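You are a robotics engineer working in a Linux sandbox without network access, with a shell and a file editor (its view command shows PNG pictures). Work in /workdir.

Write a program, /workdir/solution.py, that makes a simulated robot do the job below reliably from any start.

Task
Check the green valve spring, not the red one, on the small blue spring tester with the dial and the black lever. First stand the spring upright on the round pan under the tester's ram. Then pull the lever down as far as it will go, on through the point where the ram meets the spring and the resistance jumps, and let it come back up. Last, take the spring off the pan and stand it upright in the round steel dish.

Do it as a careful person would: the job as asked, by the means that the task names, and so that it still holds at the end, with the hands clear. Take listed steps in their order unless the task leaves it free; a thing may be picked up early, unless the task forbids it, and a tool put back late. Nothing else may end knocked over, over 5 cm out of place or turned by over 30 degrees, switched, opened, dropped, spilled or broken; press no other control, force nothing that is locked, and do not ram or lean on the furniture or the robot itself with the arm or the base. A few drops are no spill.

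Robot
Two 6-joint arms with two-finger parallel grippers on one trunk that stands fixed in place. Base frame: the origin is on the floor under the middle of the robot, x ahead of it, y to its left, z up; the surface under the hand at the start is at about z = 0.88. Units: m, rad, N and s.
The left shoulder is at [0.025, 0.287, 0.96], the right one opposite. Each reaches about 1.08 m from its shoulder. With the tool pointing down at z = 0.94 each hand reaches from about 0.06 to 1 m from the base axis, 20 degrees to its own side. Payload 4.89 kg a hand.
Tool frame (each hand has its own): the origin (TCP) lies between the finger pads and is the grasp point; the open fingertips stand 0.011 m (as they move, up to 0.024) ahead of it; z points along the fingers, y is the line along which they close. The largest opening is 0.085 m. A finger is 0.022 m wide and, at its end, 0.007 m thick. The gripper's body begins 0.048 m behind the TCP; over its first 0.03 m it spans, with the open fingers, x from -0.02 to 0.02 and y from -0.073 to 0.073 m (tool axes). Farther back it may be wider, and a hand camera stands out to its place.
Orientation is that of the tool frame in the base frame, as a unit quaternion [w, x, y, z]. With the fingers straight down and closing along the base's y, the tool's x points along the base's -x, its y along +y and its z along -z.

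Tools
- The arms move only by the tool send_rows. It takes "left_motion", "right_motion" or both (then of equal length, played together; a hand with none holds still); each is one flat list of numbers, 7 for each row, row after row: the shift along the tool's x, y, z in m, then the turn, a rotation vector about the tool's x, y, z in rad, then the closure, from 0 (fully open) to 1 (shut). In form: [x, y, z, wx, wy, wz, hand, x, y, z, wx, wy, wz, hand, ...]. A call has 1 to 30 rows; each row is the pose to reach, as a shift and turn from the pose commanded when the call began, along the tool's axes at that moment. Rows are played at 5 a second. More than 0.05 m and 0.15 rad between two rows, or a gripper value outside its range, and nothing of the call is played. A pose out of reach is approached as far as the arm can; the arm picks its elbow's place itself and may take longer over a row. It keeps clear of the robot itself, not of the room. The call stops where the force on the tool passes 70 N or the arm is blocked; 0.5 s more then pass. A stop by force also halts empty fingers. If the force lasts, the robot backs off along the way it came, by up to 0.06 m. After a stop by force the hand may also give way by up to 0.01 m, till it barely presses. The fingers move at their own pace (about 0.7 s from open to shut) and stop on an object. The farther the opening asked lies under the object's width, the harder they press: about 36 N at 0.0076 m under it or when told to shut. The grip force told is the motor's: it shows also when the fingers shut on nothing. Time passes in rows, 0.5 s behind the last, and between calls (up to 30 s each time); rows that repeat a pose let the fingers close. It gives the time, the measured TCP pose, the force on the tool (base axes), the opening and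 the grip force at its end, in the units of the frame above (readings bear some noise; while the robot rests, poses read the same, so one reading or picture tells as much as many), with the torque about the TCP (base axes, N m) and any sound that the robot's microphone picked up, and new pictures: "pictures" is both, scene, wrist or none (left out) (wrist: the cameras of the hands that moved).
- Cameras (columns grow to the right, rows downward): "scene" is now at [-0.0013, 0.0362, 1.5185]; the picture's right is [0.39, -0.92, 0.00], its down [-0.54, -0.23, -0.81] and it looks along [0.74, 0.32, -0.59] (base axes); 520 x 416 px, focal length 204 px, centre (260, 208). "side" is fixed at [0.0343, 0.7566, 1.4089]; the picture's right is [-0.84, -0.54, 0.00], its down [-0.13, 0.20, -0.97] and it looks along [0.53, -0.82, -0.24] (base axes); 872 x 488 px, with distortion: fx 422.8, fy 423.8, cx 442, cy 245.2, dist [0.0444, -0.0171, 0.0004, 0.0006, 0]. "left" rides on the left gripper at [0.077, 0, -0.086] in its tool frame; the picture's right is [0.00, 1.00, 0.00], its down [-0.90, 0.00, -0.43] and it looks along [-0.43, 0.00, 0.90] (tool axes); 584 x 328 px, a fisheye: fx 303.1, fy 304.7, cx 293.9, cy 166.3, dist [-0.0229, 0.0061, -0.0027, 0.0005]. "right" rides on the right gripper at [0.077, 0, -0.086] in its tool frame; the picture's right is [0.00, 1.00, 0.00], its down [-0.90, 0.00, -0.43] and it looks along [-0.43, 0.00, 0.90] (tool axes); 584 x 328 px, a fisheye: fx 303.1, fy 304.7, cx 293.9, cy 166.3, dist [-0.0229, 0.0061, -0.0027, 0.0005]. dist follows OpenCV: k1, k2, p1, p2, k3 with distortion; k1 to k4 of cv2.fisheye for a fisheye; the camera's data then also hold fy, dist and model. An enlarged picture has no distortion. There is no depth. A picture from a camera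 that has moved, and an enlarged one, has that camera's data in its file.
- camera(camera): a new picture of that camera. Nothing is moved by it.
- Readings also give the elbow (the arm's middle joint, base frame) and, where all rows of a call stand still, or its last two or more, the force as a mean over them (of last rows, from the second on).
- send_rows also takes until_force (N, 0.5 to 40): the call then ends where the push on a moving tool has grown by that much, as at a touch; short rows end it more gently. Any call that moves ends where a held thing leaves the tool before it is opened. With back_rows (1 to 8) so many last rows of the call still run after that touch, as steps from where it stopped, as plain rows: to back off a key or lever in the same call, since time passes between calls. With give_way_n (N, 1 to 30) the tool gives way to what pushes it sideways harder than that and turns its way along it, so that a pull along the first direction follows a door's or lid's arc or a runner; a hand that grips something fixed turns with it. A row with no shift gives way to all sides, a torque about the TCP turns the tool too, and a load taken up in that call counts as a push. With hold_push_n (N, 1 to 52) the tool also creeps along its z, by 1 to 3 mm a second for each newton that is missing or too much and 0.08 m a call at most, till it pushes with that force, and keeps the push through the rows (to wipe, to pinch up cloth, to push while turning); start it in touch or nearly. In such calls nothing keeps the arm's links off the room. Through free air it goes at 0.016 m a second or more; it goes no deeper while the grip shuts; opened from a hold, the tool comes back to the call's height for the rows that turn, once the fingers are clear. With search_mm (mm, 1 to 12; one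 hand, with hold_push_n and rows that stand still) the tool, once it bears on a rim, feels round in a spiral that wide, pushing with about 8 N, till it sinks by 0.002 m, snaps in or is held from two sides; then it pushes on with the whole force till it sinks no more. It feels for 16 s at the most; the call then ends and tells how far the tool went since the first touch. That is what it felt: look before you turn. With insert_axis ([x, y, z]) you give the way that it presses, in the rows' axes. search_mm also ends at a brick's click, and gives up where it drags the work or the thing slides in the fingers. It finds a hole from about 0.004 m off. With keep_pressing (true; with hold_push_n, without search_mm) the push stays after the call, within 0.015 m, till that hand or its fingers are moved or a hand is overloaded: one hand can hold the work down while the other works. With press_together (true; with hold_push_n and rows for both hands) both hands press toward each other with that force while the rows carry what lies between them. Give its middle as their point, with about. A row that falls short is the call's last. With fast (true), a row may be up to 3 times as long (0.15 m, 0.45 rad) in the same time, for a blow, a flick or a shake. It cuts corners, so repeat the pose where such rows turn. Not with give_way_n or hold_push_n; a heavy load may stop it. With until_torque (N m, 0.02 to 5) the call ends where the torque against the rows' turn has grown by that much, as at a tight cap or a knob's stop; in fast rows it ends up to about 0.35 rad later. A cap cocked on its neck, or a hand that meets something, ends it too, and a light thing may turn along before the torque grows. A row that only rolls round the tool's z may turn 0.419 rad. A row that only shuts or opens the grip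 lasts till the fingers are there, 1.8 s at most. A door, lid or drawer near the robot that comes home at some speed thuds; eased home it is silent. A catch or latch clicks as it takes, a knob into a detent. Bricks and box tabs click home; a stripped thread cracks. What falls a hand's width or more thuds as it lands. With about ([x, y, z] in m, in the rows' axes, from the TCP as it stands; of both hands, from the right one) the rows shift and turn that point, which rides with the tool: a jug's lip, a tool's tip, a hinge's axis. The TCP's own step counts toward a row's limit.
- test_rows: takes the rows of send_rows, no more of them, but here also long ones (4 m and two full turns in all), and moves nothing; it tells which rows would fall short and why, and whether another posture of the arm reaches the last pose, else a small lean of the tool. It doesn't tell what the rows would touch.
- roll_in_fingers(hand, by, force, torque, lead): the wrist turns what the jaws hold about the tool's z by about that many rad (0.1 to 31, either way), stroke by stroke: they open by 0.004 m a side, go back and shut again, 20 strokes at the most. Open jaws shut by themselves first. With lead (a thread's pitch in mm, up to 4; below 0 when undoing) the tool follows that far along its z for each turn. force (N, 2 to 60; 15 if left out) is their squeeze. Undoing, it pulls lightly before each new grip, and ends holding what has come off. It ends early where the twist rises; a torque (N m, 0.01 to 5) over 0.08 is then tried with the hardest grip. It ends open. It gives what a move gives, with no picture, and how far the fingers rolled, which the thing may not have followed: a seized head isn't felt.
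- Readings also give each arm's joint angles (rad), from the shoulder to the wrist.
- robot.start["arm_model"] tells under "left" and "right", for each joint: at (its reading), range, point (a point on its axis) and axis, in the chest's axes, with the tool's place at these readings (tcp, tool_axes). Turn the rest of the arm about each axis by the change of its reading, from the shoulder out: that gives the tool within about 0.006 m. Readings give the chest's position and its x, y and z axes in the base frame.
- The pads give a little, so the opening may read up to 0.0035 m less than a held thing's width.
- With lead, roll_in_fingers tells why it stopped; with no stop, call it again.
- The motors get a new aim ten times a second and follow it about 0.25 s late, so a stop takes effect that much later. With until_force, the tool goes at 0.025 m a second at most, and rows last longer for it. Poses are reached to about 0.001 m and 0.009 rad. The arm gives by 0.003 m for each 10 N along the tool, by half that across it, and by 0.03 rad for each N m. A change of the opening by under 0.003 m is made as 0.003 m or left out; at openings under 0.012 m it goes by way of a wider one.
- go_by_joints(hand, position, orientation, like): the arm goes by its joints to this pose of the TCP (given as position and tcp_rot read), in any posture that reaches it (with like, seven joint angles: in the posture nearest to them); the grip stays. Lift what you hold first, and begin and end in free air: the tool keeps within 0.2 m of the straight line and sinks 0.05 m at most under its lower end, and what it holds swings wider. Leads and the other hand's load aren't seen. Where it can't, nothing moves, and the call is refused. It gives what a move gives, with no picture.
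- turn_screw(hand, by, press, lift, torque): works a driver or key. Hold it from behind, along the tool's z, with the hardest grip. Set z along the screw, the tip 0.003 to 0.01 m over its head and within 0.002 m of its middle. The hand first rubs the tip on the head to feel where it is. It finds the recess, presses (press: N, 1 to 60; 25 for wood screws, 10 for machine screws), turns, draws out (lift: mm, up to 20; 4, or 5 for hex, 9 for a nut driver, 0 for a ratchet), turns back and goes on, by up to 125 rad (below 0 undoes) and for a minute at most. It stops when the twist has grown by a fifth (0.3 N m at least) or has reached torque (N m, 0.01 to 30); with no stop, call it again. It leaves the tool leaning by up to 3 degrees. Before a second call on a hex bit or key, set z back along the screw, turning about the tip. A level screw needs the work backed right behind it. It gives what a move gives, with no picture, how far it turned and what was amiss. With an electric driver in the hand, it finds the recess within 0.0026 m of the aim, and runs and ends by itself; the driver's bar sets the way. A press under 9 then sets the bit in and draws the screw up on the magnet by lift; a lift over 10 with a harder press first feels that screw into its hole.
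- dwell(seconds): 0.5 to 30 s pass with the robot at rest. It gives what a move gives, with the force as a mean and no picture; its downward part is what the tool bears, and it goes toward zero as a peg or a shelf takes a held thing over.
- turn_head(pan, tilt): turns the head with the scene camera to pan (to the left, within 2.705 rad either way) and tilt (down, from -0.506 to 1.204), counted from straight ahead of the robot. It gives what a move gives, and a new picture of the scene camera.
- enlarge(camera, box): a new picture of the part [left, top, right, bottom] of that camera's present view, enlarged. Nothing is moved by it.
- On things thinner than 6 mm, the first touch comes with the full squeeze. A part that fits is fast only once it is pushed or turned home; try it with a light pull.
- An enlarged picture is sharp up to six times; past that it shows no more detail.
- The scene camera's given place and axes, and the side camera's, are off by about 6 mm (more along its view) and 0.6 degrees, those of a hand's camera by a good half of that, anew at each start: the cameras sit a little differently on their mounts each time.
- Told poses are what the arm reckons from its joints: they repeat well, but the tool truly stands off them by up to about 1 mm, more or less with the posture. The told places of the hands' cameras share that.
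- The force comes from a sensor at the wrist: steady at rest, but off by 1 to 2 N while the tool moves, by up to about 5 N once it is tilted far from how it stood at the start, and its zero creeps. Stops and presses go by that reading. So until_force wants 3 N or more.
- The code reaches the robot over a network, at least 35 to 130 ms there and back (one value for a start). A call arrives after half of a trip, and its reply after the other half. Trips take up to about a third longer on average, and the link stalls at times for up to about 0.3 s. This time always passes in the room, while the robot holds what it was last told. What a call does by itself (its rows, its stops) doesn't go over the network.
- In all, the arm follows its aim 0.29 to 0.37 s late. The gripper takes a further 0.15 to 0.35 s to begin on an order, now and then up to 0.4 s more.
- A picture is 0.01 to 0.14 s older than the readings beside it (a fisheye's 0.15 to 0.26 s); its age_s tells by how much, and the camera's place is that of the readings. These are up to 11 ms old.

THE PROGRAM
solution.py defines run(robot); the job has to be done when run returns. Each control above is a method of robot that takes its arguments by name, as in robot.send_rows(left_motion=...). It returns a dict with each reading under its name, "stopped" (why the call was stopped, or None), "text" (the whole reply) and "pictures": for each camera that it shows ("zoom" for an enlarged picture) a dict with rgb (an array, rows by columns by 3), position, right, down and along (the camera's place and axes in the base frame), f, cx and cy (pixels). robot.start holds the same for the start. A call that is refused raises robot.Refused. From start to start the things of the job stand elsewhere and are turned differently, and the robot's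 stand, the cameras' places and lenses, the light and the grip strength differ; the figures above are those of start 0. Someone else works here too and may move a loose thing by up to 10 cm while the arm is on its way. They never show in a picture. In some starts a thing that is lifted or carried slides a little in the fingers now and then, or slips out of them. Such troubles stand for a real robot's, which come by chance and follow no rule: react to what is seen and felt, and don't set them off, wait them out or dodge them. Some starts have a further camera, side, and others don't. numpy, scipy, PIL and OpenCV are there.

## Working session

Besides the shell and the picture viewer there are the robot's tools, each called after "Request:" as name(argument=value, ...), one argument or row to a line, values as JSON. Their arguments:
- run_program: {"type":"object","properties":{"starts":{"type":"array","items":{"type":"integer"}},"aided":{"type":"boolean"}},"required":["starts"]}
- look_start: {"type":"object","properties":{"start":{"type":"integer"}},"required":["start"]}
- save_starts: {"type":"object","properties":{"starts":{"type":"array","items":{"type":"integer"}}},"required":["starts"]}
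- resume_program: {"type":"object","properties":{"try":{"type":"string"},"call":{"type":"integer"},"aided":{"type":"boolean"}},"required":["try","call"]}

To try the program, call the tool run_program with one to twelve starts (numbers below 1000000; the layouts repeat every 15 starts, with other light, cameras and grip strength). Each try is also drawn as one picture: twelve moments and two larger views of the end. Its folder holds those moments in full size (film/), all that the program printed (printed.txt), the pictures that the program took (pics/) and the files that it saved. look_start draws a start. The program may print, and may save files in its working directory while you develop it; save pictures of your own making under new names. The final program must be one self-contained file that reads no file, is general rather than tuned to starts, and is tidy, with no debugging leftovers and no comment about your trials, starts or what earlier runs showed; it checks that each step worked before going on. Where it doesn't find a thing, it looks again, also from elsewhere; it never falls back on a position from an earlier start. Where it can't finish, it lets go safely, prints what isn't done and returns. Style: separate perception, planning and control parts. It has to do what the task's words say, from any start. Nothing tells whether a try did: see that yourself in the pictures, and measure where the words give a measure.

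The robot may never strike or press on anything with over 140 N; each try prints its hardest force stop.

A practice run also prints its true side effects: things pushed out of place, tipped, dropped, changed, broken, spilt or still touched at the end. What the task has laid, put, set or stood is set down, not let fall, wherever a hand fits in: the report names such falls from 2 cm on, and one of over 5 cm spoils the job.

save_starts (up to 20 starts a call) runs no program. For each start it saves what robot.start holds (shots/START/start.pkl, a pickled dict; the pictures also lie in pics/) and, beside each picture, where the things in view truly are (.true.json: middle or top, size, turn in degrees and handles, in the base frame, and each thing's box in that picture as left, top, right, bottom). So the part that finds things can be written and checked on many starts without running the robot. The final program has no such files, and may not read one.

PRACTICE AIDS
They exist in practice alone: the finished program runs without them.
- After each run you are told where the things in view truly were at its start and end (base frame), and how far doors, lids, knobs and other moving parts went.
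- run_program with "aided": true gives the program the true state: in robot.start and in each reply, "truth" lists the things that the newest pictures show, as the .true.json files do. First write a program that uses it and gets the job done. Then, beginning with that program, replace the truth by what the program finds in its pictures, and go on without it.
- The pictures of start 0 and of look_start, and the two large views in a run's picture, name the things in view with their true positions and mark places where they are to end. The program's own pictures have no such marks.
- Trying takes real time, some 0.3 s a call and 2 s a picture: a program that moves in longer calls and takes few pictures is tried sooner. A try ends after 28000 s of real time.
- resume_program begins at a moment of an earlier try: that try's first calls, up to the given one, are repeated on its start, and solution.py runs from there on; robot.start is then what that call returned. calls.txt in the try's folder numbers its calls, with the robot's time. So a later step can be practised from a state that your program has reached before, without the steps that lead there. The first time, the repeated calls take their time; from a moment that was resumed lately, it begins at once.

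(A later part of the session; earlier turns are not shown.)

Request:
run_program(
  starts=[2],
  aided=true,
)

```text
start 2: the program ran to its end; ended at 223 s after 123 calls; force stops 0; side effects: valve spring is still touched; valve spring top is still touched; picture: runs/010_start2/film.png
truly, at the start (base frame, m): valve spring middle [0.574, -0.129, 0.897], turned -161.0 degrees; spring tester pan top [0.755, -0.05, 0.965], turned -90.0 degrees; spring tester lever middle [0.696, -0.096, 1.235], turned to -0.0 degrees (shut 0.0, open 75.0); parts dish top [0.59, 0.014, 0.894], turned 110.0 degrees
truly, at the end (base frame, m): valve spring middle [0.501, 0.01, 0.974], turned -161.0 degrees; spring tester pan top [0.755, -0.05, 0.965], turned -90.0 degrees; spring tester lever middle [0.696, -0.096, 1.235], turned to -0.0 degrees (shut 0.0, open 75.0); parts dish top [0.59, 0.014, 0.894], turned 110.0 degrees; first spring retainer middle [0.502, 0.009, 1.0], slid to -0.0 (shut 0.0, open 0.016); steel parts dish middle [0.59, 0.014, 0.901], turned 110.0 degrees; spring tester ram middle [0.755, -0.05, 1.09], slid to 0.0 (shut 0.0, open 0.04); second spring retainer middle [0.679, -0.26, 0.923], slid to -0.0 (shut 0.0, open 0.016); spare spark plug middle [0.591, 0.32, 0.888], turned -90.0 degrees; valve spring middle [0.679, -0.26, 0.897], turned -90.0 degrees; spark test button middle [0.745, 0.295, 0.955], slid to -0.0 (shut 0.0, open 0.004); sooty spark plug middle [0.591, 0.39, 0.888], turned -90.0 degrees; spark plug tester switch middle [0.737, 0.36, 0.95], turned to 0.0 degrees (shut 0.0, open 90.0)
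truly, parts that move: spring tester lever turns from 0 (shut) to 75 (open) degrees: -0 at the start, -0 to 75 on the way, -0 at the end; spring tester ram slides from 0 (shut) to 40 (open) mm: 0 at the start, 0 to 40 on the way, 0 at the end; first spring retainer slides from 0 (shut) to 16 (open) mm: -0 at the start, -0 to 16 on the way, -0 at the end; second spring retainer slides from 0 (shut) to 16 (open) mm: -0 at the start, -0 to -0 on the way, -0 at the end; spark test button slides from 0 (shut) to 4 (open) mm: -0 at the start, -0 to -0 on the way, -0 at the end; bearing heater lid turns from 0 (shut) to 100 (open) degrees: -0 at the start, -0 to -0 on the way, -0 at the end; bearing heater switch turns from 0 (shut) to 90 (open) degrees: 0 at the start, 0 to 0 on the way, 0 at the end; spark plug tester hood turns from 0 (shut) to 100 (open) degrees: -0 at the start, -0 to -0 on the way, -0 at the end
ring down
[122 211.6]  see#122 left G - R [-1.7 -0.8  2.2] D [ 3.2 -0.9  2.2]
[122 211.6] grip True c [ 22.1   0.  -18.8] pitch 30.1 true [array([-13.3,  -0. ,  12.3])] w 0.0343
[122 211.6] unload 0.1s None
Setback: there is no way to set the spring down
[123 211.6]  see#123 left G - R [-1.5 -1.8  2.2] D [ 3.2 -1.   2.2]
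[123 211.6] grip True c [ 20.6   0.  -18.4] pitch 30.3 true [array([-13.3,  -0. ,  12.3])] w 0.0343
[123 211.6] unload 0.1s None
Setback: there is no way to set the spring down
Traceback (most recent call last):
  File "solution.py", line 1852, in run
    try: _run(_Robot(robot))
         ~~~~^^^^^^^^^^^^^^^
  File "solution.py", line 1781, in run
    job.bring_spring(dish_goals, is_in_dish)
    ~~~~~~~~~~~~~~~~^^^^^^^^^^^^^^^^^^^^^^^^
  File "solution.py", line 1626, in bring_spring
    self.attempt(step, 16)
    ~~~~~~~~~~~~^^^^^^^^^^
  File "solution.py", line 1504, in attempt
    raise Stuck("too many setbacks")
<run_path>.Stuck: too many setbacks
[123 211.6] END
```

```bash
cd /workdir; cut -c1-250 runs/010*/printed.txt | grep -v -e "travel" -e "aim [1-5]" | sed 's/array//g'
```

```text
[  3   0.0]  see#3 scene G (([-8.9, -0.3, -8.5]), 1) R [  98.1 -132.    -8.5] D [-5.6  0.1 -8.5]
[ 18  21.4]  see#3 scene G (([-3.8, -0.1,  3. ]), 1) R [ 102.7 -131.4    3. ] D [0.3 0.2 3. ]
[ 18  21.4]  see#9 right G - R - D [ 158.4 -515.6    3. ]
[ 18  21.4]  see#12 right G (([-1.3,  1.7,  3. ]), 1) R [-2.6  2.2  3. ] D -
[ 18  21.4]  see#15 right G (([-2. ,  1.3,  3. ]), 1) R [-3.1  1.7  3. ] D [ 0.5 -0.2  3. ]
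[ 18  21.4]  see#18 right G (([-2.5, -0.4,  3. ]), 1) R - D [-1.6 -0.1  3. ]
[ 18  21.4] survey True right tester [-1.4  0.6  3. ] yaw -0.11 mount [0.0012 0.0045 0.0037 0.0019 0.0009 0.0002]
[ 18  21.4] transfer 4.5s ('at [ 0.566 -0.134  0.909] z [ 0.71  0.59 -0.39] y [ 0.64 -0.77  0.  ] gap 7.4 worth 10.6 q5 -0.9', True)
[ 21  34.8]  see#21 right G (([-2.9, -1.1,  3. ]), 1) R - D [-1.6  0.7  3. ]
[ 23  37.5]  see#23 right G (([-2.2, -1. ,  3. ]), 1) R - D [-0.8  0.1  3. ]
[ 26  43.1]  see#26 right G (([-2.1, -1.2,  3. ]), 1) R - D -
[ 27  45.7] clasp True 0.0356 41.6 F [1.3 2.2 1.1]
[ 31  50.7]  see#31 right G - R - D [-1.4  0.5  3. ]
[ 31  50.7] grip True c [-6.5  0.  11.2] pitch 22.7 true [([-7.7, -0.3, 13.3])] w 0.0356
[ 31  50.7] unload 0.3s at [ 0.748 -0.054  0.995] z [ 0.71  0.59 -0.39] y [ 0.64 -0.77  0.  ] gap 6.6 worth 9.3 q5 -1.0
[ 33  53.7]  see#33 right G - R - D -
[ 33  53.7] grip True c [-6.5  0.  11.9] pitch 23.7 true [([-8.4, -0.4, 14. ])] w 0.0356
[ 35  59.3] STOP stopped in row 8 (right hand): the force on the tool changed by as much as was asked; the 
[ 35  61.4] feel True left 11.5 F [1.2 1.9 1.4] T [-0.21  0.3  -0.03]
[ 38  66.6]  see#38 right G (([-2.1, -0.9,  3. ]), 1) R - D [294.4  66.3   3. ]
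[ 38  66.6] lever 0.7s at [ 0.668 -0.097  1.278] z [-0.13  0.79 -0.61] y [0.71 0.5  0.5 ] gap 69.8 worth 36.2 q5 0.7
[ 43  82.5] clasp True 0.0253 42.4 F [-5.1  0.1 -1. ]
[ 44  84.5]   aim 8.0 is 7.6 [-1.4  4.9  1. ] T [-0.13  0.52  0.31] 0.0253
[ 55 102.7]   aim 61.0 is 60.3 [3.6 4.6 2.7] T [-0.22  0.56 -0.38] 0.0253
[ 56 104.4]   aim 64.0 is 63.3 [3.9 2.7 3.4] T [-0.35  0.61 -0.73] 0.0253
[ 57 105.9]   aim 67.0 is 66.3 [2.1 3.1 3.1] T [-0.18  0.71 -0.45] 0.0253
[ 58 107.3]   aim 70.0 is 69.3 [5.1 5.5 3. ] T [-0.44  0.51 -0.68] 0.0253
[ 59 108.6]   aim 71.5 is 70.7 [2.9 4.5 2.3] T [-0.18  0.62  0.13] 0.0253
[ 60 109.9]   aim 73.0 is 72.3 [4.9 4.4 3.3] T [-0.25  0.68 -0.32] 0.0253
[ 61 111.2]   aim 74.0 is 73.2 [7.  4.9 2.4] T [-0.31  0.78 -0.19] 0.0253
[ 62 112.4]   aim 75.0 is 74.2 [4.3 4.8 3.7] T [-0.45  0.72 -0.47] 0.0253
[ 63 113.7]   aim 76.0 is 75.0 [6.5 6.  2.2] T [-0.19  0.85 -0.45] 0.0253
[ 64 115.0]   aim 77.0 is 75.7 [ 4.4 10.   1.9] T [-0.04  0.98 -0.34] 0.0255
[ 65 116.3]   aim 78.0 is 75.9 [ 5.6 15.5  3.7] T [-0.08  1.16 -0.44] 0.0255
[ 66 117.5]   aim 79.0 is 76.1 [ 3.5 22.8  3.1] T [ 0.15  1.4  -0.04] 0.026
[ 78 145.8]  see#78 right G (([-1.9,  1. ,  3. ]), 1) R - D [ 285.7 -384.7    3. ]
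[ 78 145.8] lever at 2.3
[ 78 145.8] transfer 6.9s None
[ 95 178.7]  see#3 scene G (([-3.9, -0.3,  2.2]), 1) R [ 102.4 -132.2    2.2] D [ 0.5 -0.   2.2]
[ 95 178.7]  see#9 right G - R - D [ 157.8 -513.5    2.2]
[ 95 178.7]  see#12 right G (([-1.4,  1.4,  2.2]), 1) R [-2.7  1.7  2.2] D -
[ 95 178.7]  see#15 right G (([-2.2,  0.9,  2.2]), 1) R [-3.3  1.1  2.2] D [ 0.5 -0.6  2.2]
[ 95 178.7]  see#18 right G (([-2.4, -0.6,  2.2]), 1) R - D [-1.3 -0.3  2.2]
[ 95 178.7]  see#86 left G (([-1.5,  0.6,  2.2]), 1) R - D [ -50.5 -597.4    2.2]
[ 95 178.7]  see#89 left G (([-0.6,  1.2,  2.2]), 1) R [-2.   0.   2.2] D [1.8 1.2 2.2]
[ 95 178.7]  see#92 left G (([-0.2, -0.2,  2.2]), 1) R [-2.3  0.3  2.2] D [-0.4 -0.7  2.2]
[ 95 178.7]  see#95 left G (([-1.5, -0. ,  2.2]), 1) R [-2.4 -0.3  2.2] D [-0.2  0.5  2.2]
[ 95 178.7] survey True left tester [-1.2  0.1  2.2] yaw -0.29 mount [ 0.0039  0.     -0.004   0.0044  0.0062  0.0031]
[ 95 178.7] transfer 2.6s ('at [ 0.745 -0.045  0.998] z [ 0.88 -0.32 -0.34] y [-0.34 -0.94  0.  ] gap 6.4 worth 9.2 q5 -1.7', True)
[ 98 193.7]  see#98 left G (([-0.4,  1. ,  2.2]), 1) R - D -
[100 197.4]  see#100 left G (([0.3, 0.8, 2.2]), 1) R - D [ 280.9 -362.4    2.2]
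[103 203.9] clasp True 0.0343 41.5 F [ 2.5  1.  -2.1]
[107 209.4]  see#107 left G - R - D -
[107 209.4] grip True c [-11.7   0.   11.7] pitch 20.8 true [([-12.8,   0.1,  12.8])] w 0.0343
[107 209.4] unload 0.2s at [ 0.548 -0.007  0.914] z [ 0.88 -0.32 -0.36] y [-0.34 -0.94  0.  ] gap 10.1 worth 13.3 q5 -1.8
[109 211.6]  see#109 left G - R [-0.7 -2.8  2.2] D [ 3.2 -1.2  2.2]
[109 211.6] grip False c [ 19.5   0.  -13.8] pitch 31.8 true [([-13.3,  -0. ,  12.3])] w 0.0343
[109 211.6] unload 0.1s None
Setback: there is no way to set the spring down
[110 211.6]  see#110 left G - R [-1.5 -1.5  2.2] D [ 3.1 -0.9  2.2]
[110 211.6] grip False c [ 20.    0.  -18.1] pitch 26.0 true [([-13.3,  -0. ,  12.3])] w 0.0343
[110 211.6] unload 0.1s None
Setback: there is no way to set the spring down
[111 211.6]  see#111 left G - R [-1.5 -1.7  2.2] D [ 2.9 -0.8  2.2]
[111 211.6] grip True c [ 21.4   0.  -19.7] pitch 28.2 true [([-13.3,  -0. ,  12.3])] w 0.0343
[111 211.6] unload 0.1s None
Setback: there is no way to set the spring down
[112 211.6]  see#112 left G - R [-1.7 -0.8  2.2] D [ 3.2 -0.9  2.2]
[112 211.6] grip False c [ 25.4   0.  -20.4] pitch 29.8 true [([-13.3,  -0. ,  12.3])] w 0.0343
[112 211.6] unload 0.1s None
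Setback: there is no way to set the spring down
[113 211.6]  see#113 left G - R [-1.6 -1.4  2.2] D [ 3.3 -1.1  2.2]
[113 211.6] grip False c [ 20.    0.  -16.8] pitch 27.4 true [([-13.3,  -0. ,  12.3])] w 0.0343
[113 211.6] unload 0.1s None
Setback: there is no way to set the spring down
[114 211.6]  see#114 left G - R [-1.4 -1.5  2.2] D [ 3.  -1.   2.2]
[114 211.6] grip False c [ 23.9   0.  -19.3] pitch 31.5 true [([-13.3,  -0. ,  12.3])] w 0.0343
[114 211.6] unload 0.1s None
Setback: there is no way to set the spring down
[115 211.6]  see#115 left G - R [-1.7 -0.8  2.2] D [ 3.3 -0.9  2.2]
[115 211.6] grip False c [ 19.3   0.  -14.1] pitch 31.7 true [([-13.3,  -0. ,  12.3])] w 0.0343
[115 211.6] unload 0.1s None
Setback: there is no way to set the spring down
[116 211.6]  see#116 left G - R [-1.4 -1.5  2.2] D [ 3.3 -1.1  2.2]
[116 211.6] grip False c [ 23.8   0.  -21. ] pitch 27.3 true [([-13.3,  -0. ,  12.3])] w 0.0343
[116 211.6] unload 0.1s None
Setback: there is no way to set the spring down
[117 211.6]  see#117 left G - R [-1.6 -0.8  2.2] D [ 3.2 -0.9  2.2]
[117 211.6] grip False c [ 21.9   0.  -19.4] pitch 32.0 true [([-13.3,  -0. ,  12.3])] w 0.0343
[117 211.6] unload 0.1s None
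Setback: there is no way to set the spring down
[118 211.6]  see#118 left G - R [-1.5 -1.7  2.2] D [ 3.2 -0.9  2.2]
[118 211.6] grip False c [ 24.5   0.  -18.9] pitch 35.0 true [([-13.3,  -0. ,  12.3])] w 0.0343
[118 211.6] unload 0.1s None
Setback: there is no way to set the spring down
[119 211.6]  see#119 left G - R [-1.4 -1.4  2.2] D [ 3.2 -0.9  2.2]
[119 211.6] grip False c [ 19.4   0.  -16.2] pitch 30.8 true [([-13.3,  -0. ,  12.3])] w 0.0343
[119 211.6] unload 0.1s None
Setback: there is no way to set the spring down
[120 211.6]  see#120 left G - R [-1.5 -1.5  2.2] D [ 3.2 -0.9  2.2]
[120 211.6] grip False c [ 20.8   0.  -19.7] pitch 29.2 true [([-13.3,  -0. ,  12.3])] w 0.0343
[120 211.6] unload 0.1s None
Setback: there is no way to set the spring down
[121 211.6]  see#121 left G - R [-1.4 -1.9  2.2] D [ 3.3 -1.1  2.2]
[121 211.6] grip True c [ 22.2   0.  -17.9] pitch 28.7 true [([-13.3,  -0. ,  12.3])] w 0.0343
[121 211.6] unload 0.1s None
Setback: there is no way to set the spring down
[122 211.6]  see#122 left G - R [-1.7 -0.8  2.2] D [ 3.2 -0.9  2.2]
[122 211.6] grip True c [ 22.1   0.  -18.8] pitch 30.1 true [([-13.3,  -0. ,  12.3])] w 0.0343
[122 211.6] unload 0.1s None
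Setback: there is no way to set the spring down
[123 211.6]  see#123 left G - R [-1.5 -1.8  2.2] D [ 3.2 -1.   2.2]
[123 211.6] grip True c [ 20.6   0.  -18.4] pitch 30.3 true [([-13.3,  -0. ,  12.3])] w 0.0343
[123 211.6] unload 0.1s None
Setback: there is no way to set the spring down
Traceback (most recent call last):
  File "solution.py", line 1852, in run
    try: _run(_Robot(robot))
         ~~~~^^^^^^^^^^^^^^^
  File "solution.py", line 1781, in run
    job.bring_spring(dish_goals, is_in_dish)
    ~~~~~~~~~~~~~~~~^^^^^^^^^^^^^^^^^^^^^^^^
  File "solution.py", line 1626, in bring_spring
    self.attempt(step, 16)
    ~~~~~~~~~~~~^^^^^^^^^^
  File "solution.py", line 1504, in attempt
    raise Stuck("too many setbacks")
<run_path>.Stuck: too many setbacks
[123 211.6] END
                                                                                                                                                                                                                                                          
```

```bash
cd /workdir && wc -l src/*.py && cat src/a_geometry.py src/b_shapes.py
```

```text
  203 src/a_geometry.py
   98 src/b_shapes.py
  298 src/c_perception.py
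  234 src/c_things.py
   42 src/c_world.py
   56 src/c_zeyes.py
  390 src/d_planning.py
  461 src/e_control.py
 1782 total
"""Check the green valve spring on the spring tester and stand it in the steel dish.

The file has five parts: geometry, the shapes of the things, perception (pictures to
poses), planning (poses to collision-free paths) and control (paths to robot calls).
Units are m, rad, N and s; poses are 4 x 4 matrices in the robot's base frame.
"""
from dataclasses import dataclass, replace
from functools import cached_property, lru_cache
from itertools import product

import cv2
import numpy as np
from scipy import ndimage
from scipy.spatial.transform import Rotation

# ======================================================================================
# Geometry
# ======================================================================================

X, Y, Z = np.eye(3)
DEG = np.pi / 180


def unit(vectors):
    vectors = np.asarray(vectors, float)
    return vectors / (np.linalg.norm(vectors, axis=-1, keepdims=True) + 1e-12)


def dot(a, b):
    return np.sum(a * b, axis=-1)


def wrap(angle):
    return (angle + np.pi) % (2 * np.pi) - np.pi


def ramp(value, zero, one):
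    return np.clip((value - zero) / (one - zero), 0, 1)


def turn(axis, angle):
    """Rotation matrices about one unit axis by any array of angles."""
    skew = np.cross(np.eye(3), axis)
    angle = np.asarray(angle, float)[..., None, None]
    return np.eye(3) + np.sin(angle) * skew + (1 - np.cos(angle)) * (skew @ skew)


def rotate(axes, vectors):
    return np.sum(axes * np.asarray(vectors, float)[..., None, :], axis=-1)


def angle_about(axis, a, b):
    return np.arctan2(dot(np.cross(a, b), axis), dot(a, b) - dot(a, axis) * dot(b, axis))


def pose_of(origin=(0, 0, 0), axes=np.eye(3)):
    origin = np.asarray(origin, float)
    shape = np.broadcast_shapes(origin.shape[:-1], axes.shape[:-2])
    pose = np.broadcast_to(np.eye(4), shape + (4, 4)).copy()
    pose[..., :3, :3] = axes
    pose[..., :3, 3] = origin
    return pose


def inverse(pose):
    axes = np.swapaxes(pose[..., :3, :3], -1, -2)
    return pose_of(-rotate(axes, pose[..., :3, 3]), axes)


def apply(pose, points):
    """Points (n, 3) carried by poses (..., 4, 4), as an array (..., n, 3)."""
    axes = np.swapaxes(pose[..., :3, :3], -1, -2)
    return np.asarray(points, float) @ axes + pose[..., None, :3, 3]


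def shifted(pose, shift):
    return pose_of(pose[..., :3, 3] + shift, pose[..., :3, :3])


def nudge(values):
    """The pose for a shift and a rotation vector, six numbers in all."""
    return pose_of(values[:3], Rotation.from_rotvec(values[3:]).as_matrix())


def difference(start, end):
    """Shift and rotation vector from one pose to another, in the first one's axes."""
    step = inverse(start) @ end
    return step[..., :3, 3], Rotation.from_matrix(step[..., :3, :3]).as_rotvec()


def line(start, end, step):
    """Poses on the straight way from start (left out) to end."""
    shift, spin = difference(start, end)
    count = int(max(np.linalg.norm(shift) / step, np.linalg.norm(spin) / (3 * step))) + 1
    parts = np.arange(1, count + 1)[:, None] / count
    return start @ pose_of(parts * shift, Rotation.from_rotvec(parts * spin).as_matrix())


def is_near(pose, other, distance, angle):
    shift, spin = difference(pose, other)
    return np.linalg.norm(shift) < distance and np.linalg.norm(spin) < angle


def axes_along(axis):
    """Some right-handed axes whose z is the given direction."""
    axis = unit(axis)
    side = unit(np.cross(axis, X if abs(axis[2]) > 0.7 else Z))
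    return np.column_stack([np.cross(side, axis), side, axis])


def tool_axes(heading, pitch):
    """Tool axes with a level closing line, the camera on top and the fingers pitched down."""
    return turn(Z, heading) @ turn(Y, pitch) @ np.column_stack([Z, -Y, X])


@dataclass(frozen=True)
class Box:
    low: tuple
    high: tuple

    def distance(self, points):
        gap = np.maximum(self.low - points, points - self.high)
        return np.linalg.norm(np.maximum(gap, 0), axis=-1) + np.minimum(gap.max(-1), 0)

    def skin(self, step):
        """Points spread over the surface."""
        points = lattice(*[np.linspace(a, b, int((b - a) / step) + 2)
                           for a, b in zip(self.low, self.high)])
        return points[self.distance(points) > -1e-6]


@dataclass(frozen=True)
class Rod:
    """A cylinder between two points; with a bore it is a tube."""
    start: np.ndarray
    end: np.ndarray
    radius: float
    bore: float = 0.0

    def distance(self, points):
        length = np.linalg.norm(self.end - self.start)
        offset = points - self.start
        along = offset @ ((self.end - self.start) / length)
        across = np.sqrt(np.maximum(dot(offset, offset) - along ** 2, 0))
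        radial = across - self.radius
        if self.bore:
            radial = np.maximum(radial, self.bore - across)
        axial = np.abs(along - length / 2) - length / 2
        outside = np.hypot(np.maximum(radial, 0), np.maximum(axial, 0))
        return outside + np.minimum(np.maximum(radial, axial), 0)

    def skin(self, step):
        """Points spread over the side."""
        axes = axes_along(self.end - self.start)
        angles = np.linspace(0, 2 * np.pi, int(2 * np.pi * self.radius / step) + 7)[:-1]
        ring = self.radius * turn(Z, angles)[:, :, 0] @ axes.T
        count = int(np.linalg.norm(self.end - self.start) / step) + 2
        return (np.linspace(self.start, self.end, count)[:, None] + ring).reshape(-1, 3)


@dataclass(frozen=True)
class Balls:
    centres: np.ndarray
    radii: np.ndarray

    def distance(self, points):
        squares = (dot(points, points)[..., None] - 2 * points @ self.centres.T
                   + dot(self.centres, self.centres))
        return np.min(np.sqrt(np.abs(squares)) - self.radii, axis=-1)


class Group:
    """Solids that share a frame. Far from them the distance is a lower bound."""

    def __init__(self, pose, solids):
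        self.pose, self.solids = pose, solids
        skin = np.vstack([solid.skin(0.03) for solid in solids])
        self.bounds = Box(skin.min(0) - 0.003, skin.max(0) + 0.003)

    def distance(self, points):
        local = (points - self.pose[:3, 3]) @ self.pose[:3, :3]
        gaps = np.array(self.bounds.distance(local))
        near = gaps < 0.08
        gaps[near] = nearest(self.solids, local[near])
        return gaps


def nearest(solids, points):
    return np.min([solid.distance(points) for solid in solids], axis=0)


def trace(solids, origins, rays):
    """How far each ray runs before it meets one of the solids, up to about 2 m."""
    depth = np.zeros(np.broadcast_shapes(np.shape(origins), np.shape(rays))[:-1])
    for _ in range(25):
        depth += np.clip(nearest(solids, origins + depth[..., None] * rays), 0, 2 - depth)
    return depth


def lattice(*ticks):
    """All combinations of the given values, one to a row."""
    return np.stack(np.meshgrid(*ticks, indexing="ij"), -1).reshape(-1, len(ticks))

# ======================================================================================
# Shapes of the things and of the hand
# ======================================================================================

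BENCH_HEIGHT = 0.88  # nominal; the fit of the tester gives the real one

# The spring's frame: origin under its foot, z up to its steel cap.
SPRING_RADIUS = 0.018
SPRING_LENGTH = 0.0485
SPRING_DISC = 0.0035
COIL_RADIUS = 0.0172
SPRING = Rod(0 * Z, SPRING_LENGTH * Z, SPRING_RADIUS)
UPSIDE_DOWN = pose_of(SPRING_LENGTH * Z, turn(Y, np.pi))

# The dish's frame: origin on the bench under its middle.
DISH_RADIUS = 0.075
DISH_HEIGHT = 0.037
DISH_FLOOR = 0.014
DISH_FLOOR_RADIUS = 0.064
DISH = (Rod(0 * Z, DISH_FLOOR * Z, DISH_FLOOR_RADIUS),
        Rod(0 * Z, DISH_HEIGHT * Z, DISH_RADIUS, DISH_FLOOR_RADIUS + 0.002))

# The tester's frame: origin on the bench under the pan, x to its back, z up.
PLATE = Box((-0.084, -0.09, 0.0), (0.144, 0.09, 0.005))
BASE = Box((-0.06, -0.065, 0.0), (0.115, 0.065, 0.07))
HEAD = Box((-0.025, -0.03, 0.2165), (0.11, 0.03, 0.276))
CASTING_FILLET = 0.008
PAN = Rod(0.07 * Z, 0.0795 * Z, 0.04)
PAN_SEAT = Rod(PAN.start, 0.085 * Z, PAN.radius)  # a spring's foot rests at its top
RAM_FOOT = Rod(0.156 * Z, 0.163 * Z, 0.0335)
RAM = Rod(0.163 * Z, 0.31 * Z, 0.009)
COLUMN = Rod(np.array([0.085, 0, 0.07]), np.array([0.085, 0, 0.3]), 0.016)
DIAL = Rod(np.array([-0.059, 0, 0.037]), np.array([-0.067, 0, 0.0394]), 0.034)
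DIAL_FACE_RADIUS = 0.03
PIVOT = np.array([0.015, -0.046, 0.25])
HUB = Rod(PIVOT + 0.02 * Y, PIVOT - 0.012 * Y, 0.015)
LEVER_RISE = 55 * DEG
LEVER_TRAVEL = 75 * DEG
LEVER_REST = turn(Y, LEVER_RISE) @ -X
LEVER_SHAFT = Rod(PIVOT, PIVOT + 0.12 * LEVER_REST, 0.008)
LEVER_HANDLE = Rod(PIVOT + 0.115 * LEVER_REST, PIVOT + 0.2 * LEVER_REST, 0.0135)
TESTER_BACK = 0.15
TESTER_BODY = (PLATE, BASE, HEAD, PAN, RAM_FOOT, RAM, COLUMN, DIAL, HUB)
TESTER_LEVER = (LEVER_SHAFT, LEVER_HANDLE)

# The robot's beam and camera mast in the base frame, and its hand in the tool frame.
TRUNK = (Box((-0.2, -0.58, 0.0), (0.2, 0.58, 0.82)), Rod(0.8 * Z, 1.65 * Z, 0.09))
FULL_OPENING = 0.085
HAND_CAMERA = pose_of((0.077, 0, -0.086),
                      np.column_stack([Y, unit((-0.9, 0, -0.43)), unit((-0.43, 0, 0.9))]))


def lever_swing(angle):
    """How the lever and whatever holds it move, in the tester's frame, when pulled down."""
    return pose_of(PIVOT) @ pose_of(axes=turn(-Y, angle)) @ pose_of(-PIVOT)


def finger_boxes(opening):
    """Pads, knuckles and links of both fingers in the tool frame."""
    half = opening / 2
    tip = 0.024 - 0.013 * (opening / FULL_OPENING) ** 2
    spans = [(0.011, half, half + 0.008, tip - 0.04, tip),
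             (0.008, half + 0.004, half + 0.013, tip - 0.045, tip - 0.008),
             (0.0145, 0.8 * half, half + 0.014, tip - 0.056, tip - 0.038),
             (0.0195, 0.007, 0.7 * half + 0.016, -0.08, tip - 0.056),
             (0.012, half, half + 0.0315, tip - 0.07, tip - 0.045),
             (0.0135, 0.03, max(0.069, half + 0.031), -0.094, -0.052)]
    return [Box((-x, min(side * a, side * b), back), (x, max(side * a, side * b), front))
            for side in (-1, 1) for x, a, b, back, front in spans]


HAND_BODY = (Box((-0.02, -0.043, -0.095), (0.02, 0.043, -0.048)),
             Box((-0.028, -0.038, -0.095), (0.028, 0.038, -0.078)),
             Rod(-0.094 * Z, -0.19 * Z, 0.039),
             Box((-0.054, -0.032, -0.12), (-0.03, 0.032, -0.08)),
             Rod(np.array([0.0766, 0, -0.0852]), np.array([0.088, 0, -0.109]), 0.016),
             Rod(np.array([0.037, 0, -0.12]), np.array([0.075, 0, -0.1]), 0.007))
HAND_BALLS = Balls(np.array([[0, 0, -0.15], [-0.01, 0, -0.1], [0.082, 0, -0.097], [0, 0, -0.005],
                             [0, 0.04, -0.055], [0, -0.04, -0.055]]),
                   np.array([0.045, 0.052, 0.024, 0.05, 0.038, 0.038]))


@lru_cache
def hand_points(opening):
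    """Points spread over the outside of the hand."""
    fingers = finger_boxes(opening)
    points = np.vstack([box.skin(0.013) for box in fingers] + [part.skin(0.018) for part in HAND_BODY])
    return points[nearest(fingers + list(HAND_BODY), points) > -0.001]


def spring_middle(pose):
    return apply(pose, [SPRING_LENGTH / 2 * Z])[..., 0, :]


def is_upright(pose):
    return pose[2, 2] > 0.9
```

```bash
cd /workdir && cat src/c_perception.py
```

```text
# ======================================================================================
# Perception
# ======================================================================================

BLUE, GREEN, RED, WOOD, STEEL, DARK, PLAIN = range(7)
WORK_AREA = np.arange(-0.42, 0.14, 0.008), np.arange(-0.56, 0.56, 0.008)  # tester's frame


def in_work_area(point):
    return all(ticks[0] < value < ticks[-1] for ticks, value in zip(WORK_AREA, point))


def colour_maps(rgb):
    """For every pixel, how much it looks like each of the colour classes (0 to 1)."""
    smooth = cv2.GaussianBlur(rgb.astype(np.float32), (0, 0), 0.8)
    red, green, blue = np.moveaxis(np.log(smooth + 6), -1, 0)
    light, warmth = (red + green) / 2, red - blue
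    usual = np.interp(light, [2.4, 3.4, 4.4, 5.0, 5.3, 5.55], [0.7, 1.05, 0.9, 0.73, 0.55, 0.25])
    warm = (warmth > 0.5 * usual) & (warmth < 1.5 * usual) & (red > green) & (light > 3.5)
    cast = np.clip(np.median((warmth - usual)[warm]), -0.15, 0.15) if warm.any() else 0.0
    woodiness = warmth / np.maximum(usual + cast, 0.15)
    maps = np.zeros(rgb.shape[:2] + (PLAIN + 1,), np.float32)
    maps[..., BLUE] = ramp(-warmth, 0.2, 0.45) * ramp(blue - green, 0.0, 0.1)
    maps[..., GREEN] = (ramp(np.minimum(green - red, green - blue + 0.05), 0.08, 0.25)
                        * ramp(green, 2.5, 2.9))
    maps[..., RED] = ramp(red - green, 0.6, 0.85) * ramp(green - blue, 0.4, 0.25) * ramp(red, 3.2, 3.6)
    maps[..., WOOD] = (ramp(woodiness, 0.45, 0.65) * ramp(woodiness, 1.6, 1.35) * ramp(red, 2.8, 3.2)
                       * ramp(green - blue, 0.05, 0.15) * ramp(red - green, -0.05, -0.01))
    maps[..., DARK] = ramp(np.maximum(light, blue), 4.2, 3.6)
    maps[..., STEEL] = (ramp(woodiness, 0.65, 0.4) * ramp(light, 3.0, 3.6)
                        * (1 - maps[..., BLUE]) * (1 - maps[..., GREEN]))
    return maps


class View:
    """One picture with its camera; the mount is a correction of the camera's told pose."""

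    def __init__(self, picture, camera, mount=np.zeros(6), hand_parts=()):
        self.camera = camera
        self.rgb = np.asarray(picture["rgb"])
        self.size = np.array(self.rgb.shape[1::-1])
        axes = np.column_stack([picture["right"], picture["down"], picture["along"]])
        self.told = pose_of(picture["position"], Rotation.from_matrix(axes).as_matrix())
        self.focal = np.array([picture["f"], picture.get("fy", picture["f"])], float)
        self.centre = np.array([picture["cx"], picture["cy"]], float) - 0.5
        self.fisheye = picture["dist"] if picture.get("model") == "fisheye" else None
        self.hand_parts = hand_parts
        self.remount(mount)

    def remount(self, mount):
        self.pose = self.told @ nudge(mount)
        self.eye = self.pose[:3, 3]

    def _bend(self, angle):
        return 1 + sum(k * angle ** (2 * n + 2) for n, k in enumerate(self.fisheye))

    def project(self, points):
        local = (points - self.eye) @ self.pose[:3, :3]
        flat = local[..., :2] / np.maximum(local[..., 2:], 1e-4)
        if self.fisheye is not None:
            radius = np.linalg.norm(flat, axis=-1, keepdims=True) + 1e-9
            angle = np.arctan(radius)
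            flat = flat * angle * self._bend(angle) / radius
        return flat * self.focal + self.centre

    def rays(self, pixels):
        flat = (pixels - self.centre) / self.focal
        if self.fisheye is not None:
            angle = bent = np.linalg.norm(flat, axis=-1, keepdims=True) + 1e-9
            for _ in range(6):
                angle = bent / self._bend(angle)
            flat = flat * np.tan(angle) / bent
        local = np.concatenate([flat, np.ones_like(flat[..., :1])], -1)
        return unit(local) @ self.pose[:3, :3].T

    def at_height(self, pixels, height):
        rays = self.rays(pixels)
        return self.eye + rays * (height - self.eye[2]) / np.minimum(rays[..., 2:], -1e-6)

    def pixels_per_metre(self, point):
        return self.focal[0] / max((point - self.eye) @ self.pose[:3, 2], 0.02)

    def sample(self, image, pixels):
        """Values of an image between its pixels; zero outside of it."""
        where = np.moveaxis(pixels[..., ::-1], -1, 0)
        planes = np.moveaxis(np.atleast_3d(image), -1, 0)
        values = [ndimage.map_coordinates(plane, where, order=1) for plane in planes]
        return np.stack(values, -1) if image.ndim == 3 else values[0]

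    def cover(self, clouds):
        """An image that is 1 where any of the convex clouds of points shows."""
        image = np.zeros(self.rgb.shape[:2], np.uint8)
        for cloud in clouds:
            pixels = np.clip(self.project(cloud), -5000, 5000).astype(np.int32)
            cv2.fillConvexPoly(image, cv2.convexHull(pixels), 1)
        return image.astype(np.float32)

    @cached_property
    def free(self):
        """An image that is 1 where the camera's own hand is not in the way."""
        return 1 - cv2.dilate(self.cover(self.hand_parts), np.ones((7, 7)))

    @cached_property
    def maps(self):
        return colour_maps(self.rgb)

    @cached_property
    def tone(self):
        return np.log(cv2.GaussianBlur(self.rgb.astype(np.float32), (0, 0), 1.0) + 25)


# ---- Fitting the outline of a model to the edges in pictures --------------------------

def outline_piece(points, tangents, outward, colour=PLAIN, inside=True):
    """Rows of point, tangent and outward direction, with the colour in- or outside."""
    points, tangents, outward = np.broadcast_arrays(points, tangents, outward)
    tags = np.tile([colour, 1 if inside else -1], (len(points), 1))
    return np.hstack([points, tangents, outward, tags])


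def circle_outline(centre, axis, radius, count, **colour):
    axes = axes_along(axis) @ turn(Z, np.arange(count) * 2 * np.pi / count)
    return outline_piece(centre + radius * axes[:, :, 0], axes[:, :, 1], axes[:, :, 0], **colour)


def end_outline(circle, outward, eye):
    """The arc of a rod's end circle that is part of the rod's silhouette."""
    sight = eye - circle[:, :3]
    return circle[(dot(circle[:, 6:9], sight) > 0) != (sight @ outward > 0)]


def grazing_normals(rod, eye):
    """The two surface normals of a rod along which it is seen edge-on."""
    axis = unit(rod.end - rod.start)
    toward = eye - rod.start - axis * ((eye - rod.start) @ axis)
    opening = np.arccos(min(rod.radius / np.linalg.norm(toward), 1))
    return turn(axis, [opening, -opening]) @ unit(toward)


def side_outline(rod, normal, count, **colour):
    points = np.linspace(rod.start, rod.end, count + 2)[1:-1] + rod.radius * normal
    return outline_piece(points, unit(rod.end - rod.start), normal, **colour)


def rod_outline(rod, eye, count, **colour):
    return np.vstack([side_outline(rod, n, count, **colour) for n in grazing_normals(rod, eye)])


def box_outline(box, fillet, eye, count, **colour):
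    """The silhouette of a box with rounded edges."""
    corners = np.array([box.low, box.high]) + [[fillet], [-fillet]]
    pieces = []
    for along, first, second in product(range(3), (0, 1), (0, 1)):
        others = [axis for axis in range(3) if axis != along]
        ends = corners.copy()
        ends[:, others] = corners[[first, second], others]
        edge = Rod(ends[0], ends[1], fillet)
        for normal in grazing_normals(edge, eye):
            if np.all(normal[others] * [2 * first - 1, 2 * second - 1] > 0):
                pieces.append(side_outline(edge, normal, count, **colour))
    return np.vstack(pieces)


def unhidden(outline, solids, eye):
    """The part of an outline that the solids do not hide from the eye."""
    sight = unit(eye - outline[:, :3])[:, None] * np.arange(0.003, 0.25, 0.004)[:, None]
    return outline[nearest(solids, outline[:, None, :3] + sight).min(1) > -0.0012]


def match_edges(view, pose, outline, reach):
    """Look across the outline for edges: points, normals, pixels found and their weights."""
    points = outline[:, :3]
    pixels = view.project(apply(pose, points))
    ahead, out = (view.project(apply(pose, points + 1e-4 * outline[:, i:i + 3])) - pixels
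                  for i in (3, 6))
    normals = unit(ahead[:, ::-1] * [1, -1])
    normals *= np.where(dot(normals, out) < 0, -1, 1)[:, None]
    shown = view.sample(view.free, pixels) > 0.5
    points, pixels, normals, tags = points[shown], pixels[shown], normals[shown], outline[shown, 9:]
    reach = int(np.clip(reach * view.pixels_per_metre(pose[:3, 3]), 2, 60))
    steps = np.arange(-reach - 3, reach + 4)
    probes = np.clip(pixels[:, None] + steps[:, None] * normals[:, None], 0, view.size - 1)
    tone = view.sample(view.tone, probes)
    contrast = np.linalg.norm(tone[:, 4:-2] - tone[:, 2:-4], axis=-1)
    rows, colours = np.arange(len(points)), tags[:, 0].astype(int)
    colour = view.sample(view.maps, probes)[rows, :, colours]
    expected = np.clip((colour[:, :-6] - colour[:, 6:]) * tags[:, 1:], 0, 1)
    contrast *= np.where(colours[:, None] == PLAIN, 1, expected)
    best = np.argmax(np.sqrt(contrast) * (1 - 0.5 * (steps[3:-3] / reach) ** 2), axis=1)
    around = np.clip(best[:, None] + np.arange(-1, 2), 0, 2 * reach)
    mass = contrast[rows[:, None], around] ** 2 + 1e-9
    offsets = dot(mass, around - reach) / mass.sum(1)
    weights = ramp(contrast[rows, best], 0.04, 0.16)
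    return points, normals, pixels + offsets[:, None] * normals, weights


def fit_outline(views, outline, place, spread, reaches, mounts=None):
    """Move a model till its outline lies on edges; gives its pose and the share that does.

    outline(eye) is in the model's frame, place(values) is its pose, and spread tells how
    far each value may be from zero. The mounts, if given, are refined along with it.
    """
    cameras = sorted({view.camera for view in views}) if mounts is not None else []
    count = len(spread)
    spread = np.concatenate([spread] + [MOUNT_SPREAD[name == "scene"] for name in cameras])
    values = np.concatenate([np.zeros(count)] + [mounts[name] for name in cameras])

    def set_up(trial):
        for index, name in enumerate(cameras):
            mounts[name] = trial[count + 6 * index:][:6]
        for view in views if cameras else ():
            view.remount(mounts[view.camera])
        return place(trial[:count])

    def misses(trial):
        pose = set_up(trial)
        return np.concatenate([dot(view.project(apply(pose, points)) - found, normals)
                               for view, (points, normals, found, _) in zip(views, matches)])

    for reach in reaches:
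        pose = set_up(values)
        matches = [match_edges(view, pose, outline(apply(inverse(pose), [view.eye])[0]), reach)
                   for view in views]
        weights = np.concatenate([match[3] for match in matches])
        if len(weights) < 12:
            return pose, 0.0
        scale = np.concatenate([np.full(len(match[3]), view.pixels_per_metre(pose[:3, 3]))
                                for view, match in zip(views, matches)])
        tolerance = np.maximum(0.3 * reach * scale, 0.8)
        slopes = np.column_stack([misses(values + step) for step in np.diag(spread * 1e-3)])
        slopes = (slopes - misses(values)[:, None]) / 1e-3
        for _ in range(4):
            miss = misses(values)
            trust = 0.2 * weights / (tolerance ** 2 + miss ** 2)
            values = values - spread * np.linalg.solve(
                slopes.T @ (trust[:, None] * slopes) + np.eye(len(values)),
                slopes.T @ (trust * miss) + values / spread)
    on_edge = np.abs(misses(values)) < np.maximum(0.0008 * scale, 1.3)
    return set_up(values), float(np.mean(weights * on_edge))


MOUNT_SPREAD = (np.repeat([0.0025, 0.004], 3), np.repeat([0.006, 0.009], 3))  # hand, head


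# ---- The tester -----------------------------------------------------------------------

def tester_outline(eye):
    plate = np.array([PLATE.low, PLATE.high])
    corners = np.array([[plate[i, 0], plate[j, 1], 0] for i, j in ((0, 0), (0, 1), (1, 1), (1, 0))])
    pieces = [box_outline(BASE, CASTING_FILLET, eye, 8, colour=BLUE),
              box_outline(HEAD, CASTING_FILLET, eye, 8, colour=BLUE),
              circle_outline(DIAL.end, DIAL.end - DIAL.start, DIAL_FACE_RADIUS, 24),
              circle_outline(PAN.end, Z, PAN.radius, 32)]
    for centre, outward in ((RAM_FOOT.end, Z), (RAM_FOOT.start, -Z)):
        pieces.append(end_outline(circle_outline(centre, Z, RAM_FOOT.radius, 32), outward, eye))
    for start, end in zip(corners, np.roll(corners, -1, axis=0)):
        outward = unit(np.cross(Z, end - start))
        pieces.append(side_outline(Rod(start, end, 0), outward, 8, colour=WOOD, inside=False))
    return unhidden(np.vstack(pieces), TESTER_BODY + TESTER_LEVER, eye)


def spot_tester(view):
    """The rough pose of the tester from its pattern of blue and not blue, or None."""
    blue = cv2.GaussianBlur(view.maps[..., BLUE], (0, 0), 0.7)
    white = view.maps[..., STEEL] * (1 - view.maps[..., DARK])
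    top, front = BASE.high[2], BASE.low[0]
    groups = [(blue, [(x, y, top) for x in (-0.05, -0.02, 0.01, 0.04) for y in (-0.053, 0.053)]
               + [(front, y, z) for y in (-0.05, 0.05) for z in (0.025, 0.055)]),
              (blue, [(HEAD.low[0], y, z) for y in (-0.015, 0.015) for z in (0.232, 0.25, 0.268)]),
              (white, [DIAL.end + (0, y, z) for y in (-0.014, 0.014) for z in (-0.01, 0.008)]),
              (white, [PAN.end + (x, y, 0) for x in (-0.02, 0) for y in (-0.018, 0.018)]),
              (1 - blue, [(x, y, 0) for x in (-0.075, -0.03) for y in (-0.11, -0.08, 0.08, 0.11)]
               + [(-0.08, y, 0) for y in (-0.04, 0.04)] + [(0, 0, 0.175)]
               + [(x, y, z) for x, z in ((0, 0.23), (0.05, 0.28)) for y in (-0.06, 0.06)])]
    seeds = lattice(np.arange(-0.4, 1.3, 0.008), np.arange(-1.2, 1.2, 0.008),
                    BENCH_HEIGHT + np.linspace(-0.06, 0.06, 7))
    near_blue = cv2.dilate(blue, np.ones((5, 5)))
    for image, point in ((near_blue, 0.25 * Z), (white, PAN.end),
                         (cv2.dilate(near_blue, np.ones((15, 15))), PAN.end)):
        seeds = seeds[view.sample(image, view.project(seeds + point)) > 0.5]
    best, best_score = None, 0.7
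    for swing in np.arange(-70, 71, 7) * DEG if len(seeds) else ():
        poses = pose_of(seeds, turn(Z, np.arctan2(seeds[:, 1], seeds[:, 0]) + swing))
        shares = [view.sample(image, view.project(apply(poses, points))).mean(-1)
                  for image, points in groups]
        scores = np.prod(shares, axis=0) ** 0.4 - 0.5 * np.abs(seeds[:, 2] - BENCH_HEIGHT)
        if scores.max() > best_score:
            best, best_score = poses[scores.argmax()], scores.max()
    return best


def fit_tester(views, guess, reaches, mounts=None):
    """The tester's pose and how well it fits; this can calibrate the cameras too."""
    def place(values):
        return guess @ pose_of(values[:3], turn(Z, values[3]))
    return fit_outline(views, tester_outline, place, [0.03, 0.03, 0.03, 0.3], reaches, mounts)
```

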